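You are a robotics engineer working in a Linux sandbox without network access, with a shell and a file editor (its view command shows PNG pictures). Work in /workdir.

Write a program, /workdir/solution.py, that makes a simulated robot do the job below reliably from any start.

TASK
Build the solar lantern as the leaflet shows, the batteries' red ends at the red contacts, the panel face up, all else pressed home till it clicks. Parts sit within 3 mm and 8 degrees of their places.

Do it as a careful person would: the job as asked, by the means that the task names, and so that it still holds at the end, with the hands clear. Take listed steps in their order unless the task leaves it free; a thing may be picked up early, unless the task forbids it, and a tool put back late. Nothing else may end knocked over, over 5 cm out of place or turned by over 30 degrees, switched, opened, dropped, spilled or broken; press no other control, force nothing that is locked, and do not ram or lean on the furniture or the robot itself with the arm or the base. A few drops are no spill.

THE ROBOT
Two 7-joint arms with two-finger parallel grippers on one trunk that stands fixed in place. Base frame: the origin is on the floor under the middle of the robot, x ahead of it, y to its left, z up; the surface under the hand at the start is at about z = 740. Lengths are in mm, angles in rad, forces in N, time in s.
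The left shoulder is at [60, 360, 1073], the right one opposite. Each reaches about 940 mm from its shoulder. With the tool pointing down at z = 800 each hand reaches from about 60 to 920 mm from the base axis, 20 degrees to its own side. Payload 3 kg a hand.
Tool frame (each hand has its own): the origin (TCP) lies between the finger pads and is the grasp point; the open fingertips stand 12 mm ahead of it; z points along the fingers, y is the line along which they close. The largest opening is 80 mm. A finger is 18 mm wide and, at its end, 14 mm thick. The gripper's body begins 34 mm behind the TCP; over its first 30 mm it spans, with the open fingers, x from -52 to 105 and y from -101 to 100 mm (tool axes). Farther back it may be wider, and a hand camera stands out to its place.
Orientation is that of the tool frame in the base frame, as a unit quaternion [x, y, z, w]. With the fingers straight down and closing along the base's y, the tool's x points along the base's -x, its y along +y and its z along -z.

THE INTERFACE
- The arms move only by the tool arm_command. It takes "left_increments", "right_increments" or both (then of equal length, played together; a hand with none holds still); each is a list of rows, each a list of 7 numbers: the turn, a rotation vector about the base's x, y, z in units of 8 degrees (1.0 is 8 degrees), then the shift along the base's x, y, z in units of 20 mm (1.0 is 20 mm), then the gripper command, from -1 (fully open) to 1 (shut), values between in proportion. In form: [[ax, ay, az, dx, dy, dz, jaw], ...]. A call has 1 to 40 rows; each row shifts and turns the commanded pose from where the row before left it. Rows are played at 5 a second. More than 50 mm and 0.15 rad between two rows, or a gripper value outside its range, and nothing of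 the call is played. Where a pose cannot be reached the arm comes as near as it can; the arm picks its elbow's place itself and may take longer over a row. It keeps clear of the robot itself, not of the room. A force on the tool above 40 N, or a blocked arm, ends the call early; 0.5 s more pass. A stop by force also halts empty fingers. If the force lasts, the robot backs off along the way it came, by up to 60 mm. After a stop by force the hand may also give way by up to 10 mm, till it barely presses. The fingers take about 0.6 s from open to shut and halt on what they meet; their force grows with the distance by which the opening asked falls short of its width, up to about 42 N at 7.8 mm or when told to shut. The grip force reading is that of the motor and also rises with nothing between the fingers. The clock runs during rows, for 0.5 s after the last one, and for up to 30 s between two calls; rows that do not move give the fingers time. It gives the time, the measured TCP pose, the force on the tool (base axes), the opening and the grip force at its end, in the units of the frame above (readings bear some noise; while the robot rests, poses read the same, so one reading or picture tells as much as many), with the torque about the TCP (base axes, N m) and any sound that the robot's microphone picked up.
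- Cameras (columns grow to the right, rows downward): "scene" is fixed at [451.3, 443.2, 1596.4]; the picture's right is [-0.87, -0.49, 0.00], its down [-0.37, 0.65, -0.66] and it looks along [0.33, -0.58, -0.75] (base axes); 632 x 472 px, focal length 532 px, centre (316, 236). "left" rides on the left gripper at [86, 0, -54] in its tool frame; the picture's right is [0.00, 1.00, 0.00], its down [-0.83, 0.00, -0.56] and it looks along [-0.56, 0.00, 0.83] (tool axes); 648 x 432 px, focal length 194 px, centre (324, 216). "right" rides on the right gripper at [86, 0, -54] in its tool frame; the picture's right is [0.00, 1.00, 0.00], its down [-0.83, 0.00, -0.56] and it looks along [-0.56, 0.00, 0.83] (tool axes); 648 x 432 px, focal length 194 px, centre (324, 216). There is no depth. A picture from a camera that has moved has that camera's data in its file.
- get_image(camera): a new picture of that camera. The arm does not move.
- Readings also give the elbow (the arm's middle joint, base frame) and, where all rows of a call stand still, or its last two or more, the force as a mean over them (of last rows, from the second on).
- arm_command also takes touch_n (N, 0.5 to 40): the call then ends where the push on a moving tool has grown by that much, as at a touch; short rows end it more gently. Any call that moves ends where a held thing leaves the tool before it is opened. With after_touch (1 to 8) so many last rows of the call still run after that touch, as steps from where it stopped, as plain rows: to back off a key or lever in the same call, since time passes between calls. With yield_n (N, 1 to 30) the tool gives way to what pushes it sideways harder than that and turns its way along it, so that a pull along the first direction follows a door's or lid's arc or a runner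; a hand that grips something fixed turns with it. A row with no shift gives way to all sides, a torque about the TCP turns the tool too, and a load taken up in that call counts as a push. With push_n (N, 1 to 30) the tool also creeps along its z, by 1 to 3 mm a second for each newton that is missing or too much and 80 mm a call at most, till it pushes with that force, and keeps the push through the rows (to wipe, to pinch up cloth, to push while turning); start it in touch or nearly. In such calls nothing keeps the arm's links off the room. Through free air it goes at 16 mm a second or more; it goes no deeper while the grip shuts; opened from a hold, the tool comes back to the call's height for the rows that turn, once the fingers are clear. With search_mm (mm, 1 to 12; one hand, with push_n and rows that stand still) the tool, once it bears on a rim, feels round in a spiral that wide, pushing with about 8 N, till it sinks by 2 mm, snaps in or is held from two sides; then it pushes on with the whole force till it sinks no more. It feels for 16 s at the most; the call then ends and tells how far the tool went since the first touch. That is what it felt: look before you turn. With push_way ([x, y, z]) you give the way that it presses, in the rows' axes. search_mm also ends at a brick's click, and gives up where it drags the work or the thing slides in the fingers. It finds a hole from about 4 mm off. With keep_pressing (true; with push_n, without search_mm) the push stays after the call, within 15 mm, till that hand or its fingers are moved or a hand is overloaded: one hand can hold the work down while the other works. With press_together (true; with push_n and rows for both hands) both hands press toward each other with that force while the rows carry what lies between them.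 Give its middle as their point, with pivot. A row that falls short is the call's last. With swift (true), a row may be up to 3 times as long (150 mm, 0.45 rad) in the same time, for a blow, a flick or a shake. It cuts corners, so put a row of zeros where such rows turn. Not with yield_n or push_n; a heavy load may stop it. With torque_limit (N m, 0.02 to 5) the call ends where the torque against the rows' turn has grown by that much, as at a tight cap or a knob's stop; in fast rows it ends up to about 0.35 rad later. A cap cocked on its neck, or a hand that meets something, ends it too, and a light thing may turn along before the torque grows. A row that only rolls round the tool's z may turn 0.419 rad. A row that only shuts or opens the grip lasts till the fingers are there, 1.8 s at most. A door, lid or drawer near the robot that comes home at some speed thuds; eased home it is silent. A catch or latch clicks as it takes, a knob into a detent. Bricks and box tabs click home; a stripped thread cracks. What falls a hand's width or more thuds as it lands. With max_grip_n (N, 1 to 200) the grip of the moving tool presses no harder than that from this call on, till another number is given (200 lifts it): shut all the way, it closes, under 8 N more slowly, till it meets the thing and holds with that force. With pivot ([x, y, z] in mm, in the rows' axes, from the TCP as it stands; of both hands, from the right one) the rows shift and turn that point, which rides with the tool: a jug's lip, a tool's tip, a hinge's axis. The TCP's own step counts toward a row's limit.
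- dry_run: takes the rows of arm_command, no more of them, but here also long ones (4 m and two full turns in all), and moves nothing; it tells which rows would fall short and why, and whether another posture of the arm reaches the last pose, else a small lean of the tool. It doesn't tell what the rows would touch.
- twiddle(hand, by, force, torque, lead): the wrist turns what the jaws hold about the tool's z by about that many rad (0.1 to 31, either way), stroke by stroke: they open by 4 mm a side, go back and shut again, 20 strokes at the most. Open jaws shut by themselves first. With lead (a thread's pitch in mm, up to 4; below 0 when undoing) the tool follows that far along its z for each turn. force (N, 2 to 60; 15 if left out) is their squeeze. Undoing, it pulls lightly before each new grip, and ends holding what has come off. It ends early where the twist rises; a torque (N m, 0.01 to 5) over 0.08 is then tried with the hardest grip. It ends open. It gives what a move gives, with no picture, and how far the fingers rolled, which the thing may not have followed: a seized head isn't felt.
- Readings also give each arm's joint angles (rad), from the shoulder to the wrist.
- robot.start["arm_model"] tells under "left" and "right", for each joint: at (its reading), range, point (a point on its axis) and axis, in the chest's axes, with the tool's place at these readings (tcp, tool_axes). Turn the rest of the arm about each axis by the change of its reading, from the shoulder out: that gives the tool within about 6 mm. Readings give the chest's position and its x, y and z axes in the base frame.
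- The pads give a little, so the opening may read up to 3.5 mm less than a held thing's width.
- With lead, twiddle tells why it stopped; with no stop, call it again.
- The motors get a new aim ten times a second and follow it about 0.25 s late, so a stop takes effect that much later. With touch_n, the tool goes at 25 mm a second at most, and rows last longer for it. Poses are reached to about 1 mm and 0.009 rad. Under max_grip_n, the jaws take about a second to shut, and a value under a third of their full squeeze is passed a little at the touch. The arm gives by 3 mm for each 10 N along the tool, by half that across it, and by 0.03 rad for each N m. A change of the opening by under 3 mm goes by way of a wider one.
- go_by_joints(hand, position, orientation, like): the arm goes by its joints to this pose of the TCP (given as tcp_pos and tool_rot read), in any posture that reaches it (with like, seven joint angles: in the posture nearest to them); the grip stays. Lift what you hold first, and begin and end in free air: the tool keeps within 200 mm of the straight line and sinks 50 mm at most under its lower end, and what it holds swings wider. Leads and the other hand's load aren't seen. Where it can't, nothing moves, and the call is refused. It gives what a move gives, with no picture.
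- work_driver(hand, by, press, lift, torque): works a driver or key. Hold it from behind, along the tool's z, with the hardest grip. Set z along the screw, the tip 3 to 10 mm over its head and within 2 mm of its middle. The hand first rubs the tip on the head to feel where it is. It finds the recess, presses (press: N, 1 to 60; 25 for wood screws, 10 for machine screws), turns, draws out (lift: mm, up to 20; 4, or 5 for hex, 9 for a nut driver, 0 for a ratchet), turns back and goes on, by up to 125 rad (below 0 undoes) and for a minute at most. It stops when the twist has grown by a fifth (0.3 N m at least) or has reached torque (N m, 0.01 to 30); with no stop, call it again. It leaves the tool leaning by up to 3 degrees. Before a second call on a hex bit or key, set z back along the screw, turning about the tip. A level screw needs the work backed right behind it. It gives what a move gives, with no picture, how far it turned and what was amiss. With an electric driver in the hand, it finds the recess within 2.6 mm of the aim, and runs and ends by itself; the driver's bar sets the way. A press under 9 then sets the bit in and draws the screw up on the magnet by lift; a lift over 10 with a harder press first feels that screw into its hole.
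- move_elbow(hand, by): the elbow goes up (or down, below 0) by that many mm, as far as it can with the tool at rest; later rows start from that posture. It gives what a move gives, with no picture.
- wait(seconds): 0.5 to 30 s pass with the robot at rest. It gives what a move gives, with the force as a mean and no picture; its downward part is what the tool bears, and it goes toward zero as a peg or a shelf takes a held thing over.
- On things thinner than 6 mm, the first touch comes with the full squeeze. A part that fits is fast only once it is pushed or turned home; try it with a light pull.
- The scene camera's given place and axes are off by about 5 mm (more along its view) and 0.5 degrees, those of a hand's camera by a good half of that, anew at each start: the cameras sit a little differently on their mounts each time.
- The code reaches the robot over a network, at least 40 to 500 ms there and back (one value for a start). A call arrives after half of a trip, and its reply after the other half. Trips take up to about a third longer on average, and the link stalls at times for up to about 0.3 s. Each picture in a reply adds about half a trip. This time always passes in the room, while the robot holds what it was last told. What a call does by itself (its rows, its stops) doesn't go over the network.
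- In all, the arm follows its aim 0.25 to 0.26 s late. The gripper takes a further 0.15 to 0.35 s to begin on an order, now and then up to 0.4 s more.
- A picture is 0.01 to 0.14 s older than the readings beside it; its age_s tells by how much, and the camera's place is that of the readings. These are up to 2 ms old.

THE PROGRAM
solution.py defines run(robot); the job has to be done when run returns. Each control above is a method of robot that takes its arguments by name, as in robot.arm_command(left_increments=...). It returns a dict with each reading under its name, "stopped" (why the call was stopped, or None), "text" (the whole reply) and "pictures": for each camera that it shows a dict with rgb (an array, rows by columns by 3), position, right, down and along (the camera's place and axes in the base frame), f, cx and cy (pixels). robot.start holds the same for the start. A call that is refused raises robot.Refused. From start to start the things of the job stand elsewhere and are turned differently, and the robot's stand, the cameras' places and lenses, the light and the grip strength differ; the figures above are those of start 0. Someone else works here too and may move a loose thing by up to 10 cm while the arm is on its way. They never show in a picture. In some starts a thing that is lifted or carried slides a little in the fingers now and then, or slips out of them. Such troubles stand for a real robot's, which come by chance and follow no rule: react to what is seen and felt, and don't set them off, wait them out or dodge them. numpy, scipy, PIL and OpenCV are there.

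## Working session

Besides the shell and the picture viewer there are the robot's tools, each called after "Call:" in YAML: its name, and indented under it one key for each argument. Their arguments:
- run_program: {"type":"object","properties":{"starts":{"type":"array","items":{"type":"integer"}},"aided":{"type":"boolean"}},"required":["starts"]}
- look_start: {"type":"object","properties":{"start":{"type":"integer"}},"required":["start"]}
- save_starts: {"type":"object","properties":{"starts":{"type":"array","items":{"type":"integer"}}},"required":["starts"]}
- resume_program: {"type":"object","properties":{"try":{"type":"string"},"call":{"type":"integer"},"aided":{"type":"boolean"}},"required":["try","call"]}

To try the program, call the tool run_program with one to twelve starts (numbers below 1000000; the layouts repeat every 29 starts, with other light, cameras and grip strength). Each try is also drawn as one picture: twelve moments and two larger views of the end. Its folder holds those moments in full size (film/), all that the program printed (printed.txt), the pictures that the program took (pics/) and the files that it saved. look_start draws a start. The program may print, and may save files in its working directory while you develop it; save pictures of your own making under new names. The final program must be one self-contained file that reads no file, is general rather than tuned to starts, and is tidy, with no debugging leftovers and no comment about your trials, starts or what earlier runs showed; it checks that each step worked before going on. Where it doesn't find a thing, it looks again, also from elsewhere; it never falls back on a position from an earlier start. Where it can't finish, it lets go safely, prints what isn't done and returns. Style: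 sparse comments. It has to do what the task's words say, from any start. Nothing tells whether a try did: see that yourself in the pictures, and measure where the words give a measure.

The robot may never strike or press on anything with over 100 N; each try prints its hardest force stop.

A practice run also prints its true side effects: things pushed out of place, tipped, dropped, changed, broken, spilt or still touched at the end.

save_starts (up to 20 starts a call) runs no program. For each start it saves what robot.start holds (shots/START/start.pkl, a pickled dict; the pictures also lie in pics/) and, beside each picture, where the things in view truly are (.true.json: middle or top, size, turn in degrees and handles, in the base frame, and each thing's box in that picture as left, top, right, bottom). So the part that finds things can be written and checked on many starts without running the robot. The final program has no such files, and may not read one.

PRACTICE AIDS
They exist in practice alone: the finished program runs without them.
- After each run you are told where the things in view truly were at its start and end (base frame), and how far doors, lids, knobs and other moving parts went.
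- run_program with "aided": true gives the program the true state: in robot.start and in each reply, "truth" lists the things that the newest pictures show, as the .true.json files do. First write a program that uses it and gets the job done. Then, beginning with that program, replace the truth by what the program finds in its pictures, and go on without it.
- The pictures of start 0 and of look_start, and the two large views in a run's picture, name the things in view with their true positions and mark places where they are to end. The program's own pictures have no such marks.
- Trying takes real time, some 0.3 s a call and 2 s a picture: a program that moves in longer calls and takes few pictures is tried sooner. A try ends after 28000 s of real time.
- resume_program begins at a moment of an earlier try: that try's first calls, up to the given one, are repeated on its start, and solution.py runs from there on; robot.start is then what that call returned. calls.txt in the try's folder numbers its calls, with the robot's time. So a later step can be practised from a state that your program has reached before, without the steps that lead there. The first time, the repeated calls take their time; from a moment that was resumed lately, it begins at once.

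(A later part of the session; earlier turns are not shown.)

```bash
cd /workdir; cat src/f_job.py
```

```text
# ---------------------------------------------------------------- the job

STANDING = (ROOF, FOOT, FRAME, REST, SHADE, LAMP, HOLDER)
SURVEY = {'left': [(680, 80, 950), (660, -40, 970), (640, 170, 970)],
          'right': [(680, -230, 950), (660, -100, 970), (640, -330, 970)]}
LOOKOUTS = [('right', (660, -80, 960), 0), ('left', (680, 200, 960), 20), ('right', (680, -380, 960), -20),
            ('left', (720, 60, 960), -70), ('right', (720, -220, 960), 70), ('left', (560, 40, 1020), -10)]
MEETING = (570, 0, 980)
NUDGES = [(0, 0), (0, 0), (1.2, 0), (-1.2, 0), (0, 1.2), (0, -1.2)]
PANEL_NUDGES = [(x, 0) for x in (0, 1.8, -1.8, 0, 3.6, -3.6)]
CRUISE = 925
SURE = 0.5


def lies(kind):
    """The ways in which a thing can lie on the table."""
    ways = [ON_SIDE] if kind is POST else [np.eye(4), ON_SIDE] if kind is SHADE else [np.eye(4)]
    return [raised(T, TABLE - kind.solids.moved(T).lowest()) for T in ways]


def new_thing(kind):
    thing = Thing(kind, raised(np.eye(4), TABLE))
    for part, place in LOADS.get(kind, []):
        Thing(part, thing.T @ place).ride(thing)
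    return thing


class Job:
    def __init__(self, robot):
        self.link = Link(robot)
        self.arms = [Arm(self.link, hand) for hand in HANDS]
        self.things, self.steps = [], list(STEPS)
        self.foot = self.plan = self.astray = None

    def others(self, *things):
        left_out = [t for thing in things if thing for t in thing.family()]
        return join(t.kind.at(t.T) for t in self.things if t not in left_out)

    def partner(self, arm):
        return self.arms[arm is self.arms[0]]

    def look(self, arm):
        reply = self.link.call('get_image', camera=arm.hand)
        robot = arm.solids()[:-2] + self.partner(arm).solids()
        return Picture(arm.camera, reply['pictures'][arm.hand], arm.T[:3, 3], robot)

    def travel(self, arm, goal, floor=0):
        way = passage(arm, goal, self.others(arm.held) + self.partner(arm).solids().grown(10), floor)
        if not way:
            raise Trouble(f'no clear way for the {arm.hand} arm')
        arm.move(*way)

    def park(self, arm):
        goal = tool(PARK[arm.hand])
        if distance(arm.T, goal) > 30:
            way = passage(arm, goal, self.others(arm.held) + self.partner(arm).solids().grown(10), CRUISE)
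            if not (way and arm.reaches(way)):
                way = [raised(arm.aim, max(0, 1030 - arm.aim[2, 3]))]
            arm.play(arm.route(way, 42))
        if distance(arm.T, goal) > 30 or arm.folded(0.6):
            arm.unfold(goal)

    # ---- finding things

    def calibrate(self, arm):
        """Corrects a hand's camera by things that it sees from several sides; returns those and the pictures."""
        self.park(self.partner(arm))
        arm.opening = 80
        for place in SURVEY[arm.hand]:
            views = []
            for yaw in (-70, -35, 0, 35, 70):
                arm.move(tool(place, yaw + MID_TWIST[arm.hand] / 4))
                views.append(self.look(arm))
            views = [views[i] for i in (2, 1, 3, 0, 4)]
            self.things = [find_leaflet(views)]
            for thing in map(new_thing, STANDING):
                if hunt(thing, [thing.T], views[:1], self.others()) > 0.6:
                    self.things += thing.family()
            marks = [t for t in self.things[1:] if not t.carrier and np.linalg.norm(t.T[:3, 3] - views[0].eye) < 420]
            if len(marks) >= 2:
                for n in range(2, 6):
                    fit(marks, views[:n], self.others(*marks), camera=arm.camera)
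                return marks, views
        raise Trouble(f'too little in view of the {arm.hand} camera')

    def survey(self):
        """Finds all things on the table."""
        pictures, found = [], {}
        for arm in self.arms:
            marks, views = self.calibrate(arm)
            pictures += views
            found.update((t.kind, t) for t in marks)
        self.things = [find_leaflet(pictures)] + [t for thing in found.values() for t in thing.family()]
        for thing in [new_thing(kind) for kind in STANDING if kind not in found]:
            self.things += thing.family()
            self.search(thing, pictures[::2])
        self.foot = next(t for t in self.things if t.kind is FOOT)
        # The nearest post comes last: its seat is the easiest to fill with a post that has fallen.
        posts = sorted((step for step in STEPS if step[0] is POST), key=lambda step: -(self.foot.T @ step[1])[0, 3])
        self.steps = [posts.pop(0) if step[0] is POST else step for step in STEPS]

    def look_round(self):
        """Yields pictures of the table from many places."""
        for hand, place, yaw in LOOKOUTS:
            arm = self.arms[HANDS.index(hand)]
            if not self.partner(arm).held:
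                self.park(self.partner(arm))
                self.travel(arm, tool(place, yaw), CRUISE)
                yield self.look(arm)

    def look_at(self, place):
        """Pictures of a place from several sides."""
        arm, pictures = self.arms[int(place[1] < -50)], []
        self.park(self.partner(arm))
        if arm.folded():
            self.park(arm)
        arm.opening = 80
        for T in viewpoints(arm.hand, place, self.others()):
            way = passage(arm, T, self.others().grown(15))
            if way and arm.reaches(way):
                arm.move(*way)
                pictures.append(self.look(arm))
        return pictures

    def search(self, thing, pictures):
        """Finds a thing that stands on the table, if need be from other places."""
        before, lie = thing.T, lies(thing.kind)[:1]
        for pic in itertools.chain(pictures[-1:], self.look_round()):
            pictures = [other for other in pictures[-5:] if other is not pic] + [pic]
            if hunt(thing, lie, pictures, self.others(thing)) > SURE:
                return
            thing.put(before)
        raise Trouble(f'cannot find the {thing.kind.name}')

    def retrieve(self, part, guesses):
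        """Finds a part that has gone astray, however it lies."""
        part.ride(None)
        others, centre, best = self.others(part), np.r_[part.middle()[:2], TABLE + 20], (SURE, None, None)
        part.put(shifted(part.T, centre - part.middle()))
        for wide in (False, True):
            pictures = list(self.look_round()) if wide else self.look_at(centre)
            for place in strays(part.kind, pictures, others) if pictures else []:
                close = pictures if not wide and np.linalg.norm(place - centre) < 45 else self.look_at(place)
                if len(close) < 2:
                    continue
                place = min(strays(part.kind, close, others) or [place], key=lambda p: np.linalg.norm(p - place))
                found = [(tumbled(part, place, guesses, close, others), part.T, close)]
                if hunt(part, lies(part.kind), close, others, reach=40):
                    found.append((sureness(part, close, others) + 0.06, part.T, close))
                best = max([best] + found, key=lambda f: f[0])
                if best[0] > 0.65:
                    break
            if best[0] > 0.65 - 0.15 * wide and best[2]:
                part.put(best[1])
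                if part.kind is PANEL:
                    read_lines(part, best[2])
                if part.kind is POST:
                    read_point(part, guesses, best[2])
                return
        raise Trouble(f'cannot find the {part.kind.name}')

    def follow(self, thing, pic, least):
        """Looks for a thing that has been moved a little way; returns whether it was found."""
        before = thing.T
        found = hunt(thing, [before], [pic], self.others(thing), reach=140) > least
        if found and thing.kind.period % 360 or found and any(t.kind is LAMP for t in thing.load):
            turns = [thing.T @ spin(yaw) for yaw in range(0, 360, thing.kind.period % 360 or 90)]
            thing.put(min(turns, key=lambda T: np.linalg.norm(turn_between(T, before))))
        if found and thing.kind is POST:
            read_point(thing, [shifted(before, thing.middle() - apply(before, 59 * UP))], [pic])
        if not found:
            thing.put(before)
        return found

    def locate(self, thing, pic):
        """Measures a thing that should be in the picture."""
        before, middle = thing.T, thing.middle()
        if thing.carrier:
            self.locate(thing.carrier, pic)
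            score, share = likeness(thing.solids(), thing.kind.key, [pic], self.others(thing))
            if score[0] > SURE or share < 0.2:
                return
        else:
            sure = settle(thing, [pic], self.others(thing))
            if sure > SURE:
                return
            thing.put(before)
            if thing.faint and sure > SURE / 3 or self.follow(thing, pic, SURE):
                return
        if thing.kind.bites:
            self.retrieve(thing, [before])
            thing.faint = np.linalg.norm(thing.middle() - middle) < 4
        else:
            self.search(thing, [pic])

    def review(self, pic, wanted=None):
        """Checks that things are still where they were; returns how far the most moved one went."""
        before, held = [t.T for t in self.things], [arm.held for arm in self.arms]
        for thing in self.things:
            if thing.carrier or thing.kind is LEAFLET or wanted in thing.family() or thing in held:
                continue
            score, share = likeness(thing.solids(), thing.kind.key, [pic], self.others(thing))
            if share > 0.6 and score[0] < 0.5 and np.linalg.norm(thing.T[:3, 3] - pic.eye) < 450:
                self.follow(thing, pic, max(SURE, score[0] + 0.2))
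        if wanted:
            self.locate(wanted, pic)
        return max(distance(t.T, T) for t, T in zip(self.things, before))

    # ---- choosing

    def loose(self):
        return [t for t in self.things if t.kind.bites and t.carrier is not self.foot]

    def ways(self, part, goals, without=None):
        others = self.others(part, without)
        found = [plan for arm in self.arms for plan in plans(arm, part, goals, others)]
        return sorted(found, key=lambda plan: plan.cost)

    def free_spots(self, part, near, yaw):
        """Poses on the table with room all round."""
        others, rated = self.others(part), []
        lie = spin(yaw) @ lies(part.kind)[0]
        middle = part.solids(lie).T[:, :3, 3].mean(0) * (1, 1, 0)
        for x, y in itertools.product(range(585, 800, 30), range(-420, 330, 30)):
            T = shifted(lie, (x, y, 0) - middle)
            room = part.solids(T).gap(others, 90)
            if room > 22:
                rated.append((np.hypot(x - near[0], y - near[1]) - 3 * room, x, y, T))
        return [r[-1] for r in sorted(rated, key=lambda r: r[:3])]

    def relays(self, part, goals):
        """Ways to set a part down where it can be taken afresh, with the cost of both legs."""
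        found, T = [], part.T
        for turn in (0, 45, -45):
            for spot in self.free_spots(part, (620, goals[0][1, 3]), heading(goals[0] @ DOWN) + turn)[:16:2]:
                first = self.ways(part, alike(part.kind, spot))[:1] if distance(spot, T) > 15 else []
                part.T = spot
                second = self.ways(part, goals)[:1] if first else []
                part.T = T
                if second:
                    first[0].cost += second[0].cost + 3
                    found += first
        return found

    def neighbours(self, part, *places):
        return [t for t in self.loose()
                if not t.carrier and t is not part and min(distance(t.T, T) for T in places) < 200]

    def removals(self, part, places, away):
        """Ways to set a part down well away from some places."""
        spots = [T for T in self.free_spots(part, part.T[:2, 3], heading(part.T @ DOWN))
                 if min(distance(T, place) for place in places) > away]
        return self.ways(part, [G for T in spots[:6] for G in alike(part.kind, T)])[:1] if spots else []

    def clearings(self, part, goals):
        """Ways to move a loose neighbour that is in the hand's way."""
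        found = []
        for other in self.neighbours(part, part.T, goals[0]):
            then = self.ways(part, goals, other)[:1] or self.ways(part, [raised(part.T, 60)], other)[:1]
            if not then or self.ways(part, [raised(part.T, 60)]) and not self.ways(part, goals, other):
                continue
            for first in self.removals(other, (part.T, goals[0]), 170):
                first.cost += then[0].cost + 5
                found.append(first)
        return found

    def rescues(self, part):
        """Ways to bring a part that is of no use as it lies into the open, as upright as a hand can turn it."""
        spots, rolls = self.free_spots(part, (650, part.T[1, 3]), 0), range(0, 360, 15 if part.kind is POST else 90)
        for lean, drop in ((0, 0), (25, 0), (45, 0), (45, 25), (65, 0), (65, 25), (80, 45), (90, 0)):
            if not spots or lean and (part.kind in (POST, BATTERY) or lean > tilt(part.T @ DOWN) - 30):
                break
            place = part.solids(spots[0]).T[:, :3, 3].mean(0)
            goals = [spin(yaw) @ pose(turn=(0, lean, 0)) @ lies(part.kind)[0] @ spin(roll)
                     for yaw in range(0, 360, 30) for roll in rolls]
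            goals = [shifted(T, place - part.solids(T).T[:, :3, 3].mean(0)) for T in goals]
            found = self.ways(part, [raised(T, TABLE + drop - part.solids(T).lowest()) for T in goals])
            if found:
                return found
        return []

    def offers(self, part):
        """Ways to hold a part that lies upside down out to the other hand."""
        found = []
        for arm, side in zip(self.arms, (90, -90)) if part.T[2, 2] < -0.7 and part.kind.period in (90, 180) else []:
            goals = [pose(MEETING, (side, 0, 0)) @ spin(roll) for roll in range(0, 360, 15)]
            found += plans(arm, part, goals, self.others(part))
        for plan in found:
            plan.passed = True
        return found

    def reachable(self, options):
        """The cheapest of the plans that the robot itself says it can reach."""
        for plan in sorted(options, key=lambda plan: plan.cost)[:12]:
            arm, pick, place = plan.arm, plan.origin @ plan.grasp, plan.goal @ plan.grasp
            via = [detour(pick, raised(place, HOVER))] if max(tilt(pick), tilt(place)) > 60 else []
            way = [backed(pick, HOVER), pick, *via, raised(place, HOVER), place]
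            self.park(self.partner(arm))
            if arm.folded() or not arm.reaches(way):
                self.park(arm)
                if not arm.reaches(way):
                    continue
            return plan
        return None

    def choose(self, parts, seat):
        """The next move towards filling a seat with one of the parts, if there is one."""
        goals = alike(parts[0].kind, self.foot.T @ seat)
        options = [plan for part in parts for plan in self.ways(part, goals)]
< truncated lines 312-406 >
...f way and arm.reaches(way + [T]):
                arm.move(*way)
                arm.feel(HOVER, 3, 4, T[:3, 2])
                return Plan(0, arm, part, inv(part.T) @ arm.T, width, 80, goal)
        raise Trouble(f'the {arm.hand} hand cannot get at the {part.kind.name}')

    def hand_over(self, plan):
        """Turns the held part the right way up by passing it to the other hand."""
        giver, taker, part = plan.arm, self.partner(plan.arm), plan.part
        self.travel(giver, plan.goal @ giver.grasp)
        onward = self.receive(taker, part)
        taker.jaws(0)
        if abs(taker.width - onward.width + 1) < 3:
            giver.held, taker.held, taker.grasp, taker.bite = None, part, onward.grasp, onward.width
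            self.plan, onward.origin = onward, onward.goal
        free = self.partner(self.plan.arm)
        free.jaws(80)
        free.move(free.aim @ pose((0, 0, -HOVER)), step=10)
        self.park(free)
        if free is taker:
            raise Trouble(f'the {taker.hand} hand missed the {part.kind.name}')

    def target(self, plan):
        return plan.goal if plan.seat is None else self.foot.T @ plan.seat

    def carry(self, plan):
        """Takes the held part to well over its goal, and sees that nothing there has moved."""
        arm, part = plan.arm, plan.part
        for _ in range(4):
            goal = self.target(plan)
            self.travel(arm, raised(goal, hover(goal, self.others(part))) @ arm.grasp)
            pic = self.look(arm)
            in_view = likeness(self.foot.solids(), GREEN, [pic], self.others(self.foot))[1] > 0.3
            if self.review(pic, self.foot if in_view and plan.seat is not None else None) < 8:
                return
        raise Trouble('things do not stay put')

    def watch(self, plan):
        """Brings the other hand to where its camera sees the held part from the side; returns the arms that see it."""
        arm, part, helper = plan.arm, plan.part, self.partner(plan.arm)
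        drop = part.T[2, 3] - self.target(plan)[2, 3] - part.kind.entry
        hands = join(arm.solids().moved(pose(-dz * UP)).grown(15) for dz in (0, drop / 2, drop + 15))
        others = self.others() + hands + forearm(arm.T, np.array(arm.state[arm.hand + '_elbow']))
        helper.opening = 80
        for T in lookouts(helper.hand, part, arm.T, arm.width, drop, self.others(part), others)[:12]:
            way = passage(helper, T, others)
            if way and helper.reaches(way):
                helper.move(*way)
                if arm.reaches([raised(self.target(plan), -20) @ arm.grasp], 'other arm'):
                    return [arm, helper]
        self.park(helper)
        return [arm]

    def view_lantern(self, arms):
        """Pictures of the lantern, each camera tied to it so that its errors drop out."""
        foot, before = self.foot, self.foot.T
        pictures = [self.look(arm) for arm in arms]
        if settle(foot, pictures, self.others(foot)) < SURE:
            foot.put(before)
            self.follow(foot, pictures[-1], SURE)
            raise Trouble('the lantern is not where it was')
        for pic in pictures:
            T = foot.T
            fit([foot], [pic], self.others(foot), (1, 1, 0.5, 0.01, 0.01, 0.3), radii=(2, 1.5))
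            pic.given = T @ inv(foot.T) @ pic.given
            foot.put(T)
        return pictures

    def measure(self, plan, arms, least=0):
        """Sees how the part sits in the fingers; a slide under least is not heeded."""
        arm, part, before = plan.arm, plan.part, plan.part.T
        pictures = [self.look(a) for a in arms] if plan.seat is None else self.view_lantern(arms)
        arm.check_grip()
        if in_fingers(part, arm.T, plan.width, pictures, self.others(part)) > SURE and part.misfit(before) > least:
            arm.grasp = inv(part.T) @ arm.T
        part.put(arm.T @ inv(arm.grasp))

    def lower(self, arm, seat):
        """Lowers the held part till it can drop into its seat; returns whether it got there.

        Pressed in while gripped, it would wrench the joints below it.
        """
        part, kind = arm.held, arm.held.kind
        for force in (2, 2, 2.5, 2.5):
            left = part.T[2, 3] - seat[2, 3] - (6 if kind is ROOF else 2.6)
            if left < 0.8 or not arm.feel(left, force, 0.7) or part.T[2, 3] - seat[2, 3] < kind.entry - 2.5:
                return True
        return False

    def nest(self, arm, seat):
        """Lowers the held panel; returns whether the fingertips got lower than they can with it on the nest's rim."""
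        for _ in range(3):
            arm.feel(arm.solids().lowest() - seat[2, 3] - 0.3, 2, 0.7)
            if arm.solids().lowest() - seat[2, 3] < 1.3:
                return True
        return False

    def press(self, arm, seat):
        """Presses the held part home; returns whether it went in."""
        part, kind, snaps = arm.held, arm.held.kind, self.link.snaps
        arm.feel(kind.entry + 10, 3, 1.4)
        arm.push(kind.press, 8)
        if self.link.snaps == snaps and part.T[2, 3] - seat[2, 3] < kind.entry - 3:
            arm.push(kind.press + 8, 10)
        arm.push(1, 7)
        return self.link.snaps > snaps or part.T[2, 3] - seat[2, 3] < kind.entry / 2

    def insert(self, plan, arms):
        """Brings the held part into its seat."""
        arm, part, kind, silent = plan.arm, plan.part, plan.part.kind, 0
        enter = self.nest if kind is PANEL else self.lower if kind.gentle else self.press
        for nudge in PANEL_NUDGES if kind is PANEL else NUDGES:
            arm.move(raised(self.target(plan), kind.entry + 9) @ arm.grasp, step=18)
            self.measure(plan, arms, least=3.5 if kind is PANEL else 0)
            seat, snaps = self.target(plan), self.link.snaps
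            arm.move(shifted(seat, apply(spin(heading(arm.aim)), (*nudge, kind.entry + 4))) @ arm.grasp, step=3)
            entered = enter(arm, seat)
            part.clicked = kind.press > 0 and self.link.snaps > snaps
            if part.clicked:
                return
            arm.check_grip()
            silent += entered
            if entered and (kind is not POST or plan.origin[2, 2] > 0.9):
                return
            arm.move(raised(arm.aim, 10 + 10 * entered), step=5)
            if silent == 2:
                plan.origin, arm.grasp = plan.origin @ OTHER_END, OTHER_END @ arm.grasp
                self.put_back(plan)
                raise Trouble('the post is upside down')
        raise Trouble(f'the {kind.name} does not go in')

    def let_go(self, arm):
        part, arm.held = arm.held, None
        arm.jaws(min(80, arm.bite + part.kind.narrow))
        arm.move(raised(arm.aim, HOVER), step=16)

    def confirm(self, plan, arms):
        """Whether the part that was let go is seen in its seat."""
        part = plan.part
        pictures = self.view_lantern(arms)
        part.put(self.target(plan))
        fit([part], pictures, self.others(part), (2, 2, 2, 3, 3, 3), radii=(5, 3, 2, 1.5), leeway=1)
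        sure = max(sureness(part, [pic], self.others(part)) for pic in pictures)
        return sure > SURE and part.misfit(self.target(plan)) < 5

    def book(self, part, step, T):
        """Counts a part as in its seat."""
        self.steps, self.astray = [other for other in self.steps if other is not step], None
        part.put(T)
        part.ride(self.foot)

    def deliver(self, plan):
        """Takes the held part to its goal."""
        arm, part = plan.arm, plan.part
        self.carry(plan)
        arms = self.watch(plan)
        self.measure(plan, arms, least=7 if part.kind is PANEL else 0)  # up here the panel is seen edge on
        if plan.seat is None:
            arm.move(raised(plan.goal, 12) @ arm.grasp, step=12)
            arm.feel(18, 2.5, 1.2)
            part.put(plan.goal)
            self.let_go(arm)
            if part.kind is PANEL or part.kind is not POST and tilt(plan.goal @ DOWN) > 5:
                self.retrieve(part, [])
            return
        self.insert(plan, arms)
        self.astray = part
        self.let_go(arm)
        if not part.clicked and not self.confirm(plan, arms):
            raise Trouble(f'the {part.kind.name} is not seen in its seat')
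        self.book(part, self.steps[0], self.target(plan))
        self.park(self.partner(arm))

    def put_back(self, plan):
        """Returns the held part to where it was taken from."""
        arm, part = plan.arm, plan.part
        self.travel(arm, raised(plan.origin, hover(plan.origin, self.others(part))) @ arm.grasp)
        arm.move(raised(plan.origin, 30) @ arm.grasp, step=12)
        arm.feel(36, 2.5, 1.4)
        self.astray = part
        self.let_go(arm)

    def square_up(self, seat):
        """Shuts the jaws lightly round the panel's nest both ways, so that a panel on its rim drops in."""
        for yaws in ((0, 180), (90, 270)):
            poses = [seat @ tool((0, 0, 9.5), yaw, lean) for yaw in yaws for lean in (0, 15, -15)]
            arm, T = min(itertools.product(self.arms, poses), key=lambda pair: strain(pair[0].hand, pair[1]))
            self.park(self.partner(arm))
            arm.opening = 80
            self.travel(arm, raised(T, 40))
            arm.feel(40, 4, 3)
            arm.jaws(0, max_grip_n=3)
            arm.jaws(60, max_grip_n=200)
            arm.move(raised(arm.aim, HOVER), step=16)

    def recover(self, plan):
        """Gets the hands clear after a mishap, and finds a part that has gone astray."""
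        arm, part = plan.arm, plan.part
        if arm.held and arm.lost():
            arm.held, self.astray = None, part
        if not arm.held:
            arm.jaws(min(80, max(arm.width, plan.width + part.kind.narrow)))
        arm.move(raised(arm.aim, max(20, CRUISE - arm.aim[2, 3])), step=16)
        self.park(self.partner(arm))
        if not arm.held:
            self.park(arm)
        if not self.astray:
            return
        steps = list(itertools.takewhile(lambda step: step[0] is part.kind, self.steps))
        seats = [self.foot.T @ seat for _, seat in steps]
        self.retrieve(part, [plan.origin] + seats)
        if part.kind is PANEL and part.T[2, 2] > 0.9 and any(distance(part.T, seat) < 18 for seat in seats):
            self.square_up(seats[0])
            self.retrieve(part, seats)
        self.astray, play = None, 5 if part.kind is PANEL else 3.5
        for step, yaw in itertools.product(steps, (0, 90) if part.kind is PANEL else (0,)):
            for T in alike(part.kind, self.foot.T @ step[1] @ spin(yaw)):
                if part.misfit(raised(T, np.clip(part.T[2, 3] - T[2, 3], 0, part.kind.entry - 4))) < play:
                    return self.book(part, step, T)

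    # ---- pressing home

    def unlatched(self):
        """How many of the seated parts have not clicked, or have popped loose again."""
        return sum(t.kind.press > 0 for t in self.foot.load) - self.link.snaps + self.link.pops

    def thumb(self, part, force):
        """Presses on a seated part with the fingertips, if a hand can get at it."""
        for arm, opening, T, way in thumbings(self.arms, part, self.others(part))[:6]:
            near = shifted(T, -8 * way)
            far = near @ pose((0, 0, -45))
            self.park(self.partner(arm))
            arm.opening = opening
            route = passage(arm, far, self.others() + self.partner(arm).solids())
            if route and arm.reaches(route + [near, T]):
                arm.move(*route)
                arm.move(near, step=12)
                snaps = self.link.snaps
                if arm.feel(16, 2, 0.6, way) and self.link.snaps == snaps:
                    arm.coax(force, way)
                if not part.clicked and self.link.snaps == snaps:
                    arm.push(part.kind.press + 8, 10)
                    arm.push(1, 7)
                part.clicked |= self.link.snaps > snaps
                arm.move(shifted(arm.aim, -8 * way), far, step=8)
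                return

    def fasten(self):
        """Presses on the seated parts till every joint has been heard to close; the lamp's pops most readily."""
        parts = [t for t in self.foot.load[::-1] if t.kind.press]
        lamp = [t for t in parts if t.kind is LAMP]
        order = ([t for t in parts if not t.clicked] + lamp + [t for t in parts if t.kind.gentle] + lamp
                 + [t for t in parts if t.kind is POST])
        for force, part in itertools.product((3.5, 5, 7), order):
            if self.unlatched() > 0:
                self.thumb(part, force if part.clicked else 8)
        self.link.snaps += min(0, self.unlatched())

    # ---- the whole

    def fill(self):
        """Fills the next seat of the lantern, whatever goes wrong on the way."""
        count, trouble, failures = len(self.steps), None, 0
        for _ in range(12):
            try:
                if trouble and self.plan:
                    self.recover(self.plan)
                trouble = None
                if len(self.steps) < count:
                    return self.fasten()
                if self.plan and self.plan.arm.held and failures >= 2:
                    self.put_back(self.plan)
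                    self.recover(self.plan)
                if not (self.plan and self.plan.arm.held):
                    self.plan, failures = self.approach(*self.steps[0]), 0
                    self.take(self.plan)
                if self.plan.passed:
                    self.hand_over(self.plan)
                self.deliver(self.plan)
            except (Trouble, ValueError) as mishap:
                print(f'{mishap}; trying again')
                trouble, failures = mishap, failures + 1
                if failures > 4:
                    break
        raise Trouble(trouble or 'too many tries')

    def set_down(self, arm):
        """Puts the held part back, or else straight down."""
        try:
            self.put_back(self.plan)
        except Trouble:
            if arm.held:
                x, y, z = arm.aim[:3, 3]
                arm.move(tool((max(x, 610), y, max(z, 1000)), heading(arm.aim)))
                arm.feel(arm.aim[2, 3] - TABLE, 2.5, 4)
                self.let_go(arm)

    def withdraw(self):
        """Lets go of what is still held and takes the hands clear."""
        for arm in sorted(self.arms, key=lambda arm: arm.held is not None):
            try:
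                if arm.held:
                    self.set_down(arm)
                self.park(arm)
            except Trouble as trouble:
                print(f'Not done: clearing the {arm.hand} hand ({trouble})')


def run(robot):
    job = Job(robot)
    try:
        job.survey()
        while job.steps:
            job.fill()
            if job.unlatched():
                raise Trouble('a joint does not click shut')
    except (Trouble, ValueError) as trouble:
        print(f'Not done: {", ".join(kind.name for kind, _ in job.steps) or "pressing home"} ({trouble})')
    job.withdraw()
```

Call:
resume_program:
  try: "050_start82"
  call: 330
  aided: true

```text
start 82: the program ran to its end; ended at 654 s after 54 calls; force stops 0; side effects: none; picture: runs/052_start82/film.png
truly, at the start (base frame, mm): lantern foot middle [736.0, -105.0, 756.0], turned -73.0 degrees; lantern solar panel middle [621.0, 34.0, 756.0], turned -76.0 degrees; red-ended battery middle [596.0, 135.0, 753.0], turned 14.0 degrees; red-ended battery middle [607.0, 91.0, 753.0], turned 14.0 degrees; lamp unit middle [823.0, 39.0, 774.0], turned -108.0 degrees; opal shade middle [800.0, 151.0, 776.0], turned -86.0 degrees; corner post middle [811.0, -256.0, 804.0], turned -96.0 degrees; corner post middle [808.0, -295.0, 804.0], turned -96.0 degrees; corner post middle [804.0, -335.0, 804.0], turned -96.0 degrees; corner post middle [800.0, -375.0, 804.0], turned -96.0 degrees; lantern roof middle [630.0, -273.0, 754.0], turned -55.0 degrees; panel frame middle [699.0, -429.0, 748.0], turned -61.0 degrees; parts rest middle [611.0, 77.0, 747.0], turned -76.0 degrees
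truly, at the end (base frame, mm): lantern foot middle [737.0, -104.0, 756.0], turned -74.0 degrees; lantern solar panel middle [737.0, -104.0, 872.0], turned -74.0 degrees; lamp unit middle [737.0, -104.0, 790.0], turned -164.0 degrees; opal shade middle [737.0, -104.0, 818.0], turned -74.0 degrees; corner post middle [685.0, -75.0, 803.0], turned -74.0 degrees; corner post middle [765.0, -52.0, 803.0], turned -89.0 degrees; corner post middle [708.0, -156.0, 803.0], turned -73.0 degrees; corner post middle [789.0, -133.0, 803.0], turned -74.0 degrees; lantern roof middle [737.0, -104.0, 861.0], turned -74.0 degrees; panel frame middle [699.0, -429.0, 748.0], turned -61.0 degrees; post holder middle [806.0, -315.0, 752.0], turned -96.0 degrees; parts rest middle [611.0, 77.0, 747.0], turned -76.0 degrees; leaflet middle [1012.0, -42.0, 873.0], turned -82.0 degrees
                                                                                                                                                                                                                                                                                                                                                                                                                                                                                                                                                                                                                                                                                                                                                                                                                                                                                                                                                                                                                                                                                                                                                                                                                                                                                                                                                                                                                                                                                                                                                                                 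                                                                                                                                                                                                                                                                                                                                                                                                                                                                                                                                                                                                                                                                                                                                                                                                                                                                                                                                                                                                                 .
```

```bash
cd /workdir; sed -n 310,410p src/f_job.py
```

```text
        goals = alike(parts[0].kind, self.foot.T @ seat)
        options = [plan for part in parts for plan in self.ways(part, goals)]
        for plan in options:
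            plan.seat = inv(self.foot.T) @ plan.goal
        plan = self.reachable([plan for plan in options if plan.cost < 12 or plan.part.kind is POST])
        if not plan:
            plan = self.reachable(options + [plan for part in parts
                                             for plan in self.relays(part, goals) + self.clearings(part, goals)])
        plan = plan or self.reachable([plan for part in parts for plan in self.offers(part)])
        return plan or self.reachable([plan for part in parts if not part.carrier for plan in self.rescues(part)])

    # ---- handling

    def rake(self, part):
        """Draws a part that no hand can take into the open, and finds it there; returns whether it could."""
        for arm, T, pull, behind in itertools.islice(rakings(self.arms, part, self.others(part)), 8):
            height = part.solids().highest() - TABLE + 10
            self.park(self.partner(arm))
            arm.opening = 0
            route = passage(arm, raised(T, max(height, HOVER)), self.others() + self.partner(arm).solids())
            if route and arm.reaches(route + [T, shifted(T, pull)]):
                arm.move(*route, raised(T, height))
                arm.feel(height + 5, 2, 1.2)
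                if behind:
                    arm.move(raised(arm.aim, 1), step=1)
                    arm.feel(np.linalg.norm(pull), 8, 3, unit(pull))
                else:
                    stroke = arm.route([shifted(arm.aim, pull)], 2.8, ease=False)
                    arm.play(stroke, push_n=2.5, push_way=[0, 0, -1], yield_n=4, touch_n=12)
                arm.move(raised(arm.aim, HOVER), step=12)
                self.retrieve(part, [shifted(part.T, pull), part.T])
                return True
        return False

    def approach(self, kind, seat):
        """Brings a hand over the part to be moved next, and sees that it is still there."""
        for _ in range(10):
            parts = [t for t in self.loose() if t.kind is kind]
            way_in = join(kind.solids.moved(raised(self.foot.T @ seat, dz)) for dz in (0, 15, 30))
            parts = [t for t in parts if t.solids().gap(way_in) < 3] or parts
            plan = self.choose(parts, seat)
            if not plan and any(self.rake(t) for t in parts if not t.carrier):
                continue
            plan = plan or self.reachable([plan for t in parts for other in self.neighbours(t, t.T)
                                           for plan in self.removals(other, [t.T], 260)])
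            if not plan:
                for pic in self.look_round():
                    self.review(pic)
                raise Trouble(f'no way to bring the {kind.name} to its place')
            arm, part = plan.arm, plan.part
            arm.opening = plan.opening
            pick = part.T @ plan.grasp
            over = backed(pick, max(HOVER, CRUISE - 25 - pick[2, 3]))
            self.travel(arm, over, CRUISE - 25)
            if self.review(self.look(arm), part) > 6 or distance(arm.T, over) > 10:
                continue
            arm.move(backed(part.T @ plan.grasp, 38), step=25)
            before = part.T
            self.locate(part, self.look(arm))
            if distance(before, part.T) < 6 and distance(arm.T, part.T @ plan.grasp) < 50:
                return plan
        raise Trouble(f'the {kind.name} does not stay put')

    def take(self, plan):
        arm, part = plan.arm, plan.part
        pick, plan.origin, self.astray = part.T @ plan.grasp, part.T, part
        arm.move(backed(pick, 30), step=10)
        if arm.feel(27, 4, 4, (pick - backed(pick, 1))[:3, 3]):
            raise Trouble(f'the fingers met something over the {part.kind.name}')
        arm.move(pick, step=1.5)
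        for _ in range(5):
            if abs(arm.T[2, 3] - pick[2, 3]) < 0.7 and arm.solids().lowest() > TABLE + 0.65:
                break
            arm.move(backed(pick, 1.5), pick, step=1.5)
        arm.jaws(0)
        if abs(arm.width - plan.width + 1) > 3:
            raise Trouble(f'the grip on the {part.kind.name} is {arm.width} mm wide')
        part.ride(None)
        arm.bite = plan.width
        arm.held, arm.grasp, self.astray = part, plan.grasp @ pose((inv(pick) @ arm.T)[:3, 3] * (1, 0, 1)), None
        arm.move(raised(arm.aim, 30), step=10)

    def receive(self, arm, part):
        """Brings a hand to the top of a part that the other holds out; returns a plan to set it down from there."""
        giver, others = self.partner(arm), self.others(part)
        height, depth, _, width = part.kind.bites[0]
        grasps = [tool((0, 0, height + depth - 4.5 * (part.kind is PANEL)), yaw) for yaw in range(0, 360, 90)]
        spots = [T for spot in self.free_spots(part, (680, 0), 0) for T in alike(part.kind, spot)]
        arm.opening = 80
        for grasp in sorted(grasps, key=lambda grasp: strain(arm.hand, part.T @ grasp)):
            T = part.T @ grasp
            goal = next((G for G in spots if burden(arm.hand, G @ grasp) < 2
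                         and np.isfinite(crowding(raised(G, 7) @ grasp, 80, others, NOTHING))), None)
            if goal is None or (gripper(80) + gripper(width)).moved(T).gap(giver.solids()) < 3:
                continue
            way = passage(arm, T @ pose((0, 0, -HOVER)), others + giver.solids())
            if way and arm.reaches(way + [T]):
                arm.move(*way)
                arm.feel(HOVER, 3, 4, T[:3, 2])
                return Plan(0, arm, part, inv(part.T) @ arm.T, width, 80, goal)
        raise Trouble(f'the {arm.hand} hand cannot get at the {part.kind.name}')
```

```bash
cd /workdir; cat dev/pl.sh; dev/pl.sh 052_start82 250
```

```text
#!/bin/bash
# pl.sh run : the log without tracebacks
grep -v -E '^  (File|  )|^ *\.?$|^Traceback' /workdir/runs/$1/printed.txt | sed -e 's/ truetilt 0$//' -e 's/ tilt 0.0 / /' -e "s/, 'yield_n': 2//" -e 's/stopped in row [0-9]* ([a-z]* hand): //' -e 's/  */ /g' | cut -c1-${2:-170}
[563|5] #3 r {'touch_n': 2} at [737.6, -104.8, 882.8] F [0.6, 0.4, -1.4] w 42.9 
[566|5] NEST 0 0 0 True 0.3971882056235927
[569|9] #7 r {'touch_n': 2} at [738.4, -107.2, 885.2] F [-0.5, -0.8, 0.9] w 42.9 touch; 
[572|10] #8 r {'touch_n': 2} at [738.2, -107.2, 885.2] F [-0.1, 0.0, 0.0] w 42.9 touch; 
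[573|12] #9 r {'touch_n': 2} at [738.2, -107.3, 885.2] F [-0.3, -0.1, 1.1] w 42.9 touch; 
[575|12] NEST 2 0 0 False 2.832504067495961
[579|17] #13 r {'touch_n': 2} at [737.3, -103.9, 884.1] F [0.0, -1.0, 0.6] w 42.9 touch; 
[581|18] #14 r {'touch_n': 2} at [736.4, -103.4, 883.9] F [0.3, 0.1, 0.2] w 42.9 pop, pop touch; 
a joint popped open; it will be pressed home again
[582|20] #15 r {'touch_n': 2} at [737.1, -103.0, 883.7] F [-0.5, -0.9, 1.2] w 42.9 snap touch; 
[584|20] NEST -2 0 0 True 1.2971882056236836
[588|25] #19 r {'touch_n': 2} at [737.3, -105.7, 882.5] F [0.3, 1.2, 0.3] w 42.9 
[590|25] NEST 0 0 0 True 0.20000000000004547
[594|30] #23 r {'touch_n': 2} at [735.2, -105.9, 884.9] F [0.6, -0.4, 0.1] w 42.9 touch; 
[596|32] #24 r {'touch_n': 2} at [735.1, -106.0, 884.9] F [-0.2, -0.6, 0.9] w 42.9 touch; 
[598|34] #25 r {'touch_n': 2} at [735.1, -106.0, 884.9] F [-0.2, -0.3, 0.3] w 42.9 touch; 
[599|34] NEST 0 2 0 False 2.5325040674958927
[603|39] #29 r {'touch_n': 2} at [737.5, -104.2, 883.4] F [-0.3, 0.0, 0.1] w 42.9 
[606|39] NEST 0 0 0 True 0.9971882056236154
[610|44] #33 r {'touch_n': 2} at [736.2, -101.8, 884.8] F [-1.1, 0.3, 0.5] w 42.9 touch; 
[612|45] #34 r {'touch_n': 2} at [736.2, -101.7, 884.8] F [-0.4, 0.5, 0.8] w 42.9 touch; 
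[613|47] #35 r {'touch_n': 2} at [736.1, -101.6, 884.8] F [-0.4, -0.6, 0.8] w 42.9 touch; 
[615|47] NEST -3 0 0 False 2.3971882056235927
[618|50] BEFORE [(' foot', [737.0, -104.0, 756.0], -74.0, 0), ('panel', [736.0, -100.0, 874.0], -74.0, 6), (' roof', [737.0, -104.0, 861.0], -74.0, 0)]
[625|57] #42 r {'touch_n': 4} at [738.2, -104.3, 878.8] F [-0.3, -0.3, -0.2] w 79.8 
[629|60] #43 r {'max_grip_n': 3} at [738.0, -104.5, 878.8] F [-0.1, -0.7, -0.8] w 43.8 
[633|61] #44 r {'max_grip_n': 200} at [738.0, -104.5, 878.8] F [0.5, 0.0, 0.1] w 60.0 
[634|62] [(' foot', [737.0, -104.0, 756.0], -74.0, 0), ('panel', [736.0, -100.0, 874.0], -74.0, 6), (' roof', [737.0, -104.0, 861.0], -74.0, 0)]
[641|67] #48 r {'touch_n': 4} at [738.0, -104.4, 879.0] F [-0.3, -0.3, 0.6] w 79.8 
[644|70] #49 r {'max_grip_n': 3} at [737.9, -104.1, 879.2] F [0.0, 0.0, 0.1] w 44.1 
[650|71] #50 r {'max_grip_n': 200} at [738.0, -104.2, 879.2] F [-1.1, -0.5, -0.4] w 60.0 
[651|72] [(' foot', [737.0, -104.0, 756.0], -74.0, 0), ('panel', [737.0, -104.0, 872.0], -74.0, 0), (' roof', [737.0, -104.0, 861.0], -74.0, 0)]
[654|75] AFTER [(' foot', [737.0, -104.0, 756.0], -74.0, 0), ('panel', [737.0, -104.0, 872.0], -74.0, 0), (' roof', [737.0, -104.0, 861.0], -74.0, 0)] [(' foot', [737.0, -104.0, 756.0], -74.0, 0), ('panel', [737.0, -104.0, 872.0], -74.0, 0), (' roof'
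[654|75] END pictures 0 calls 54
```

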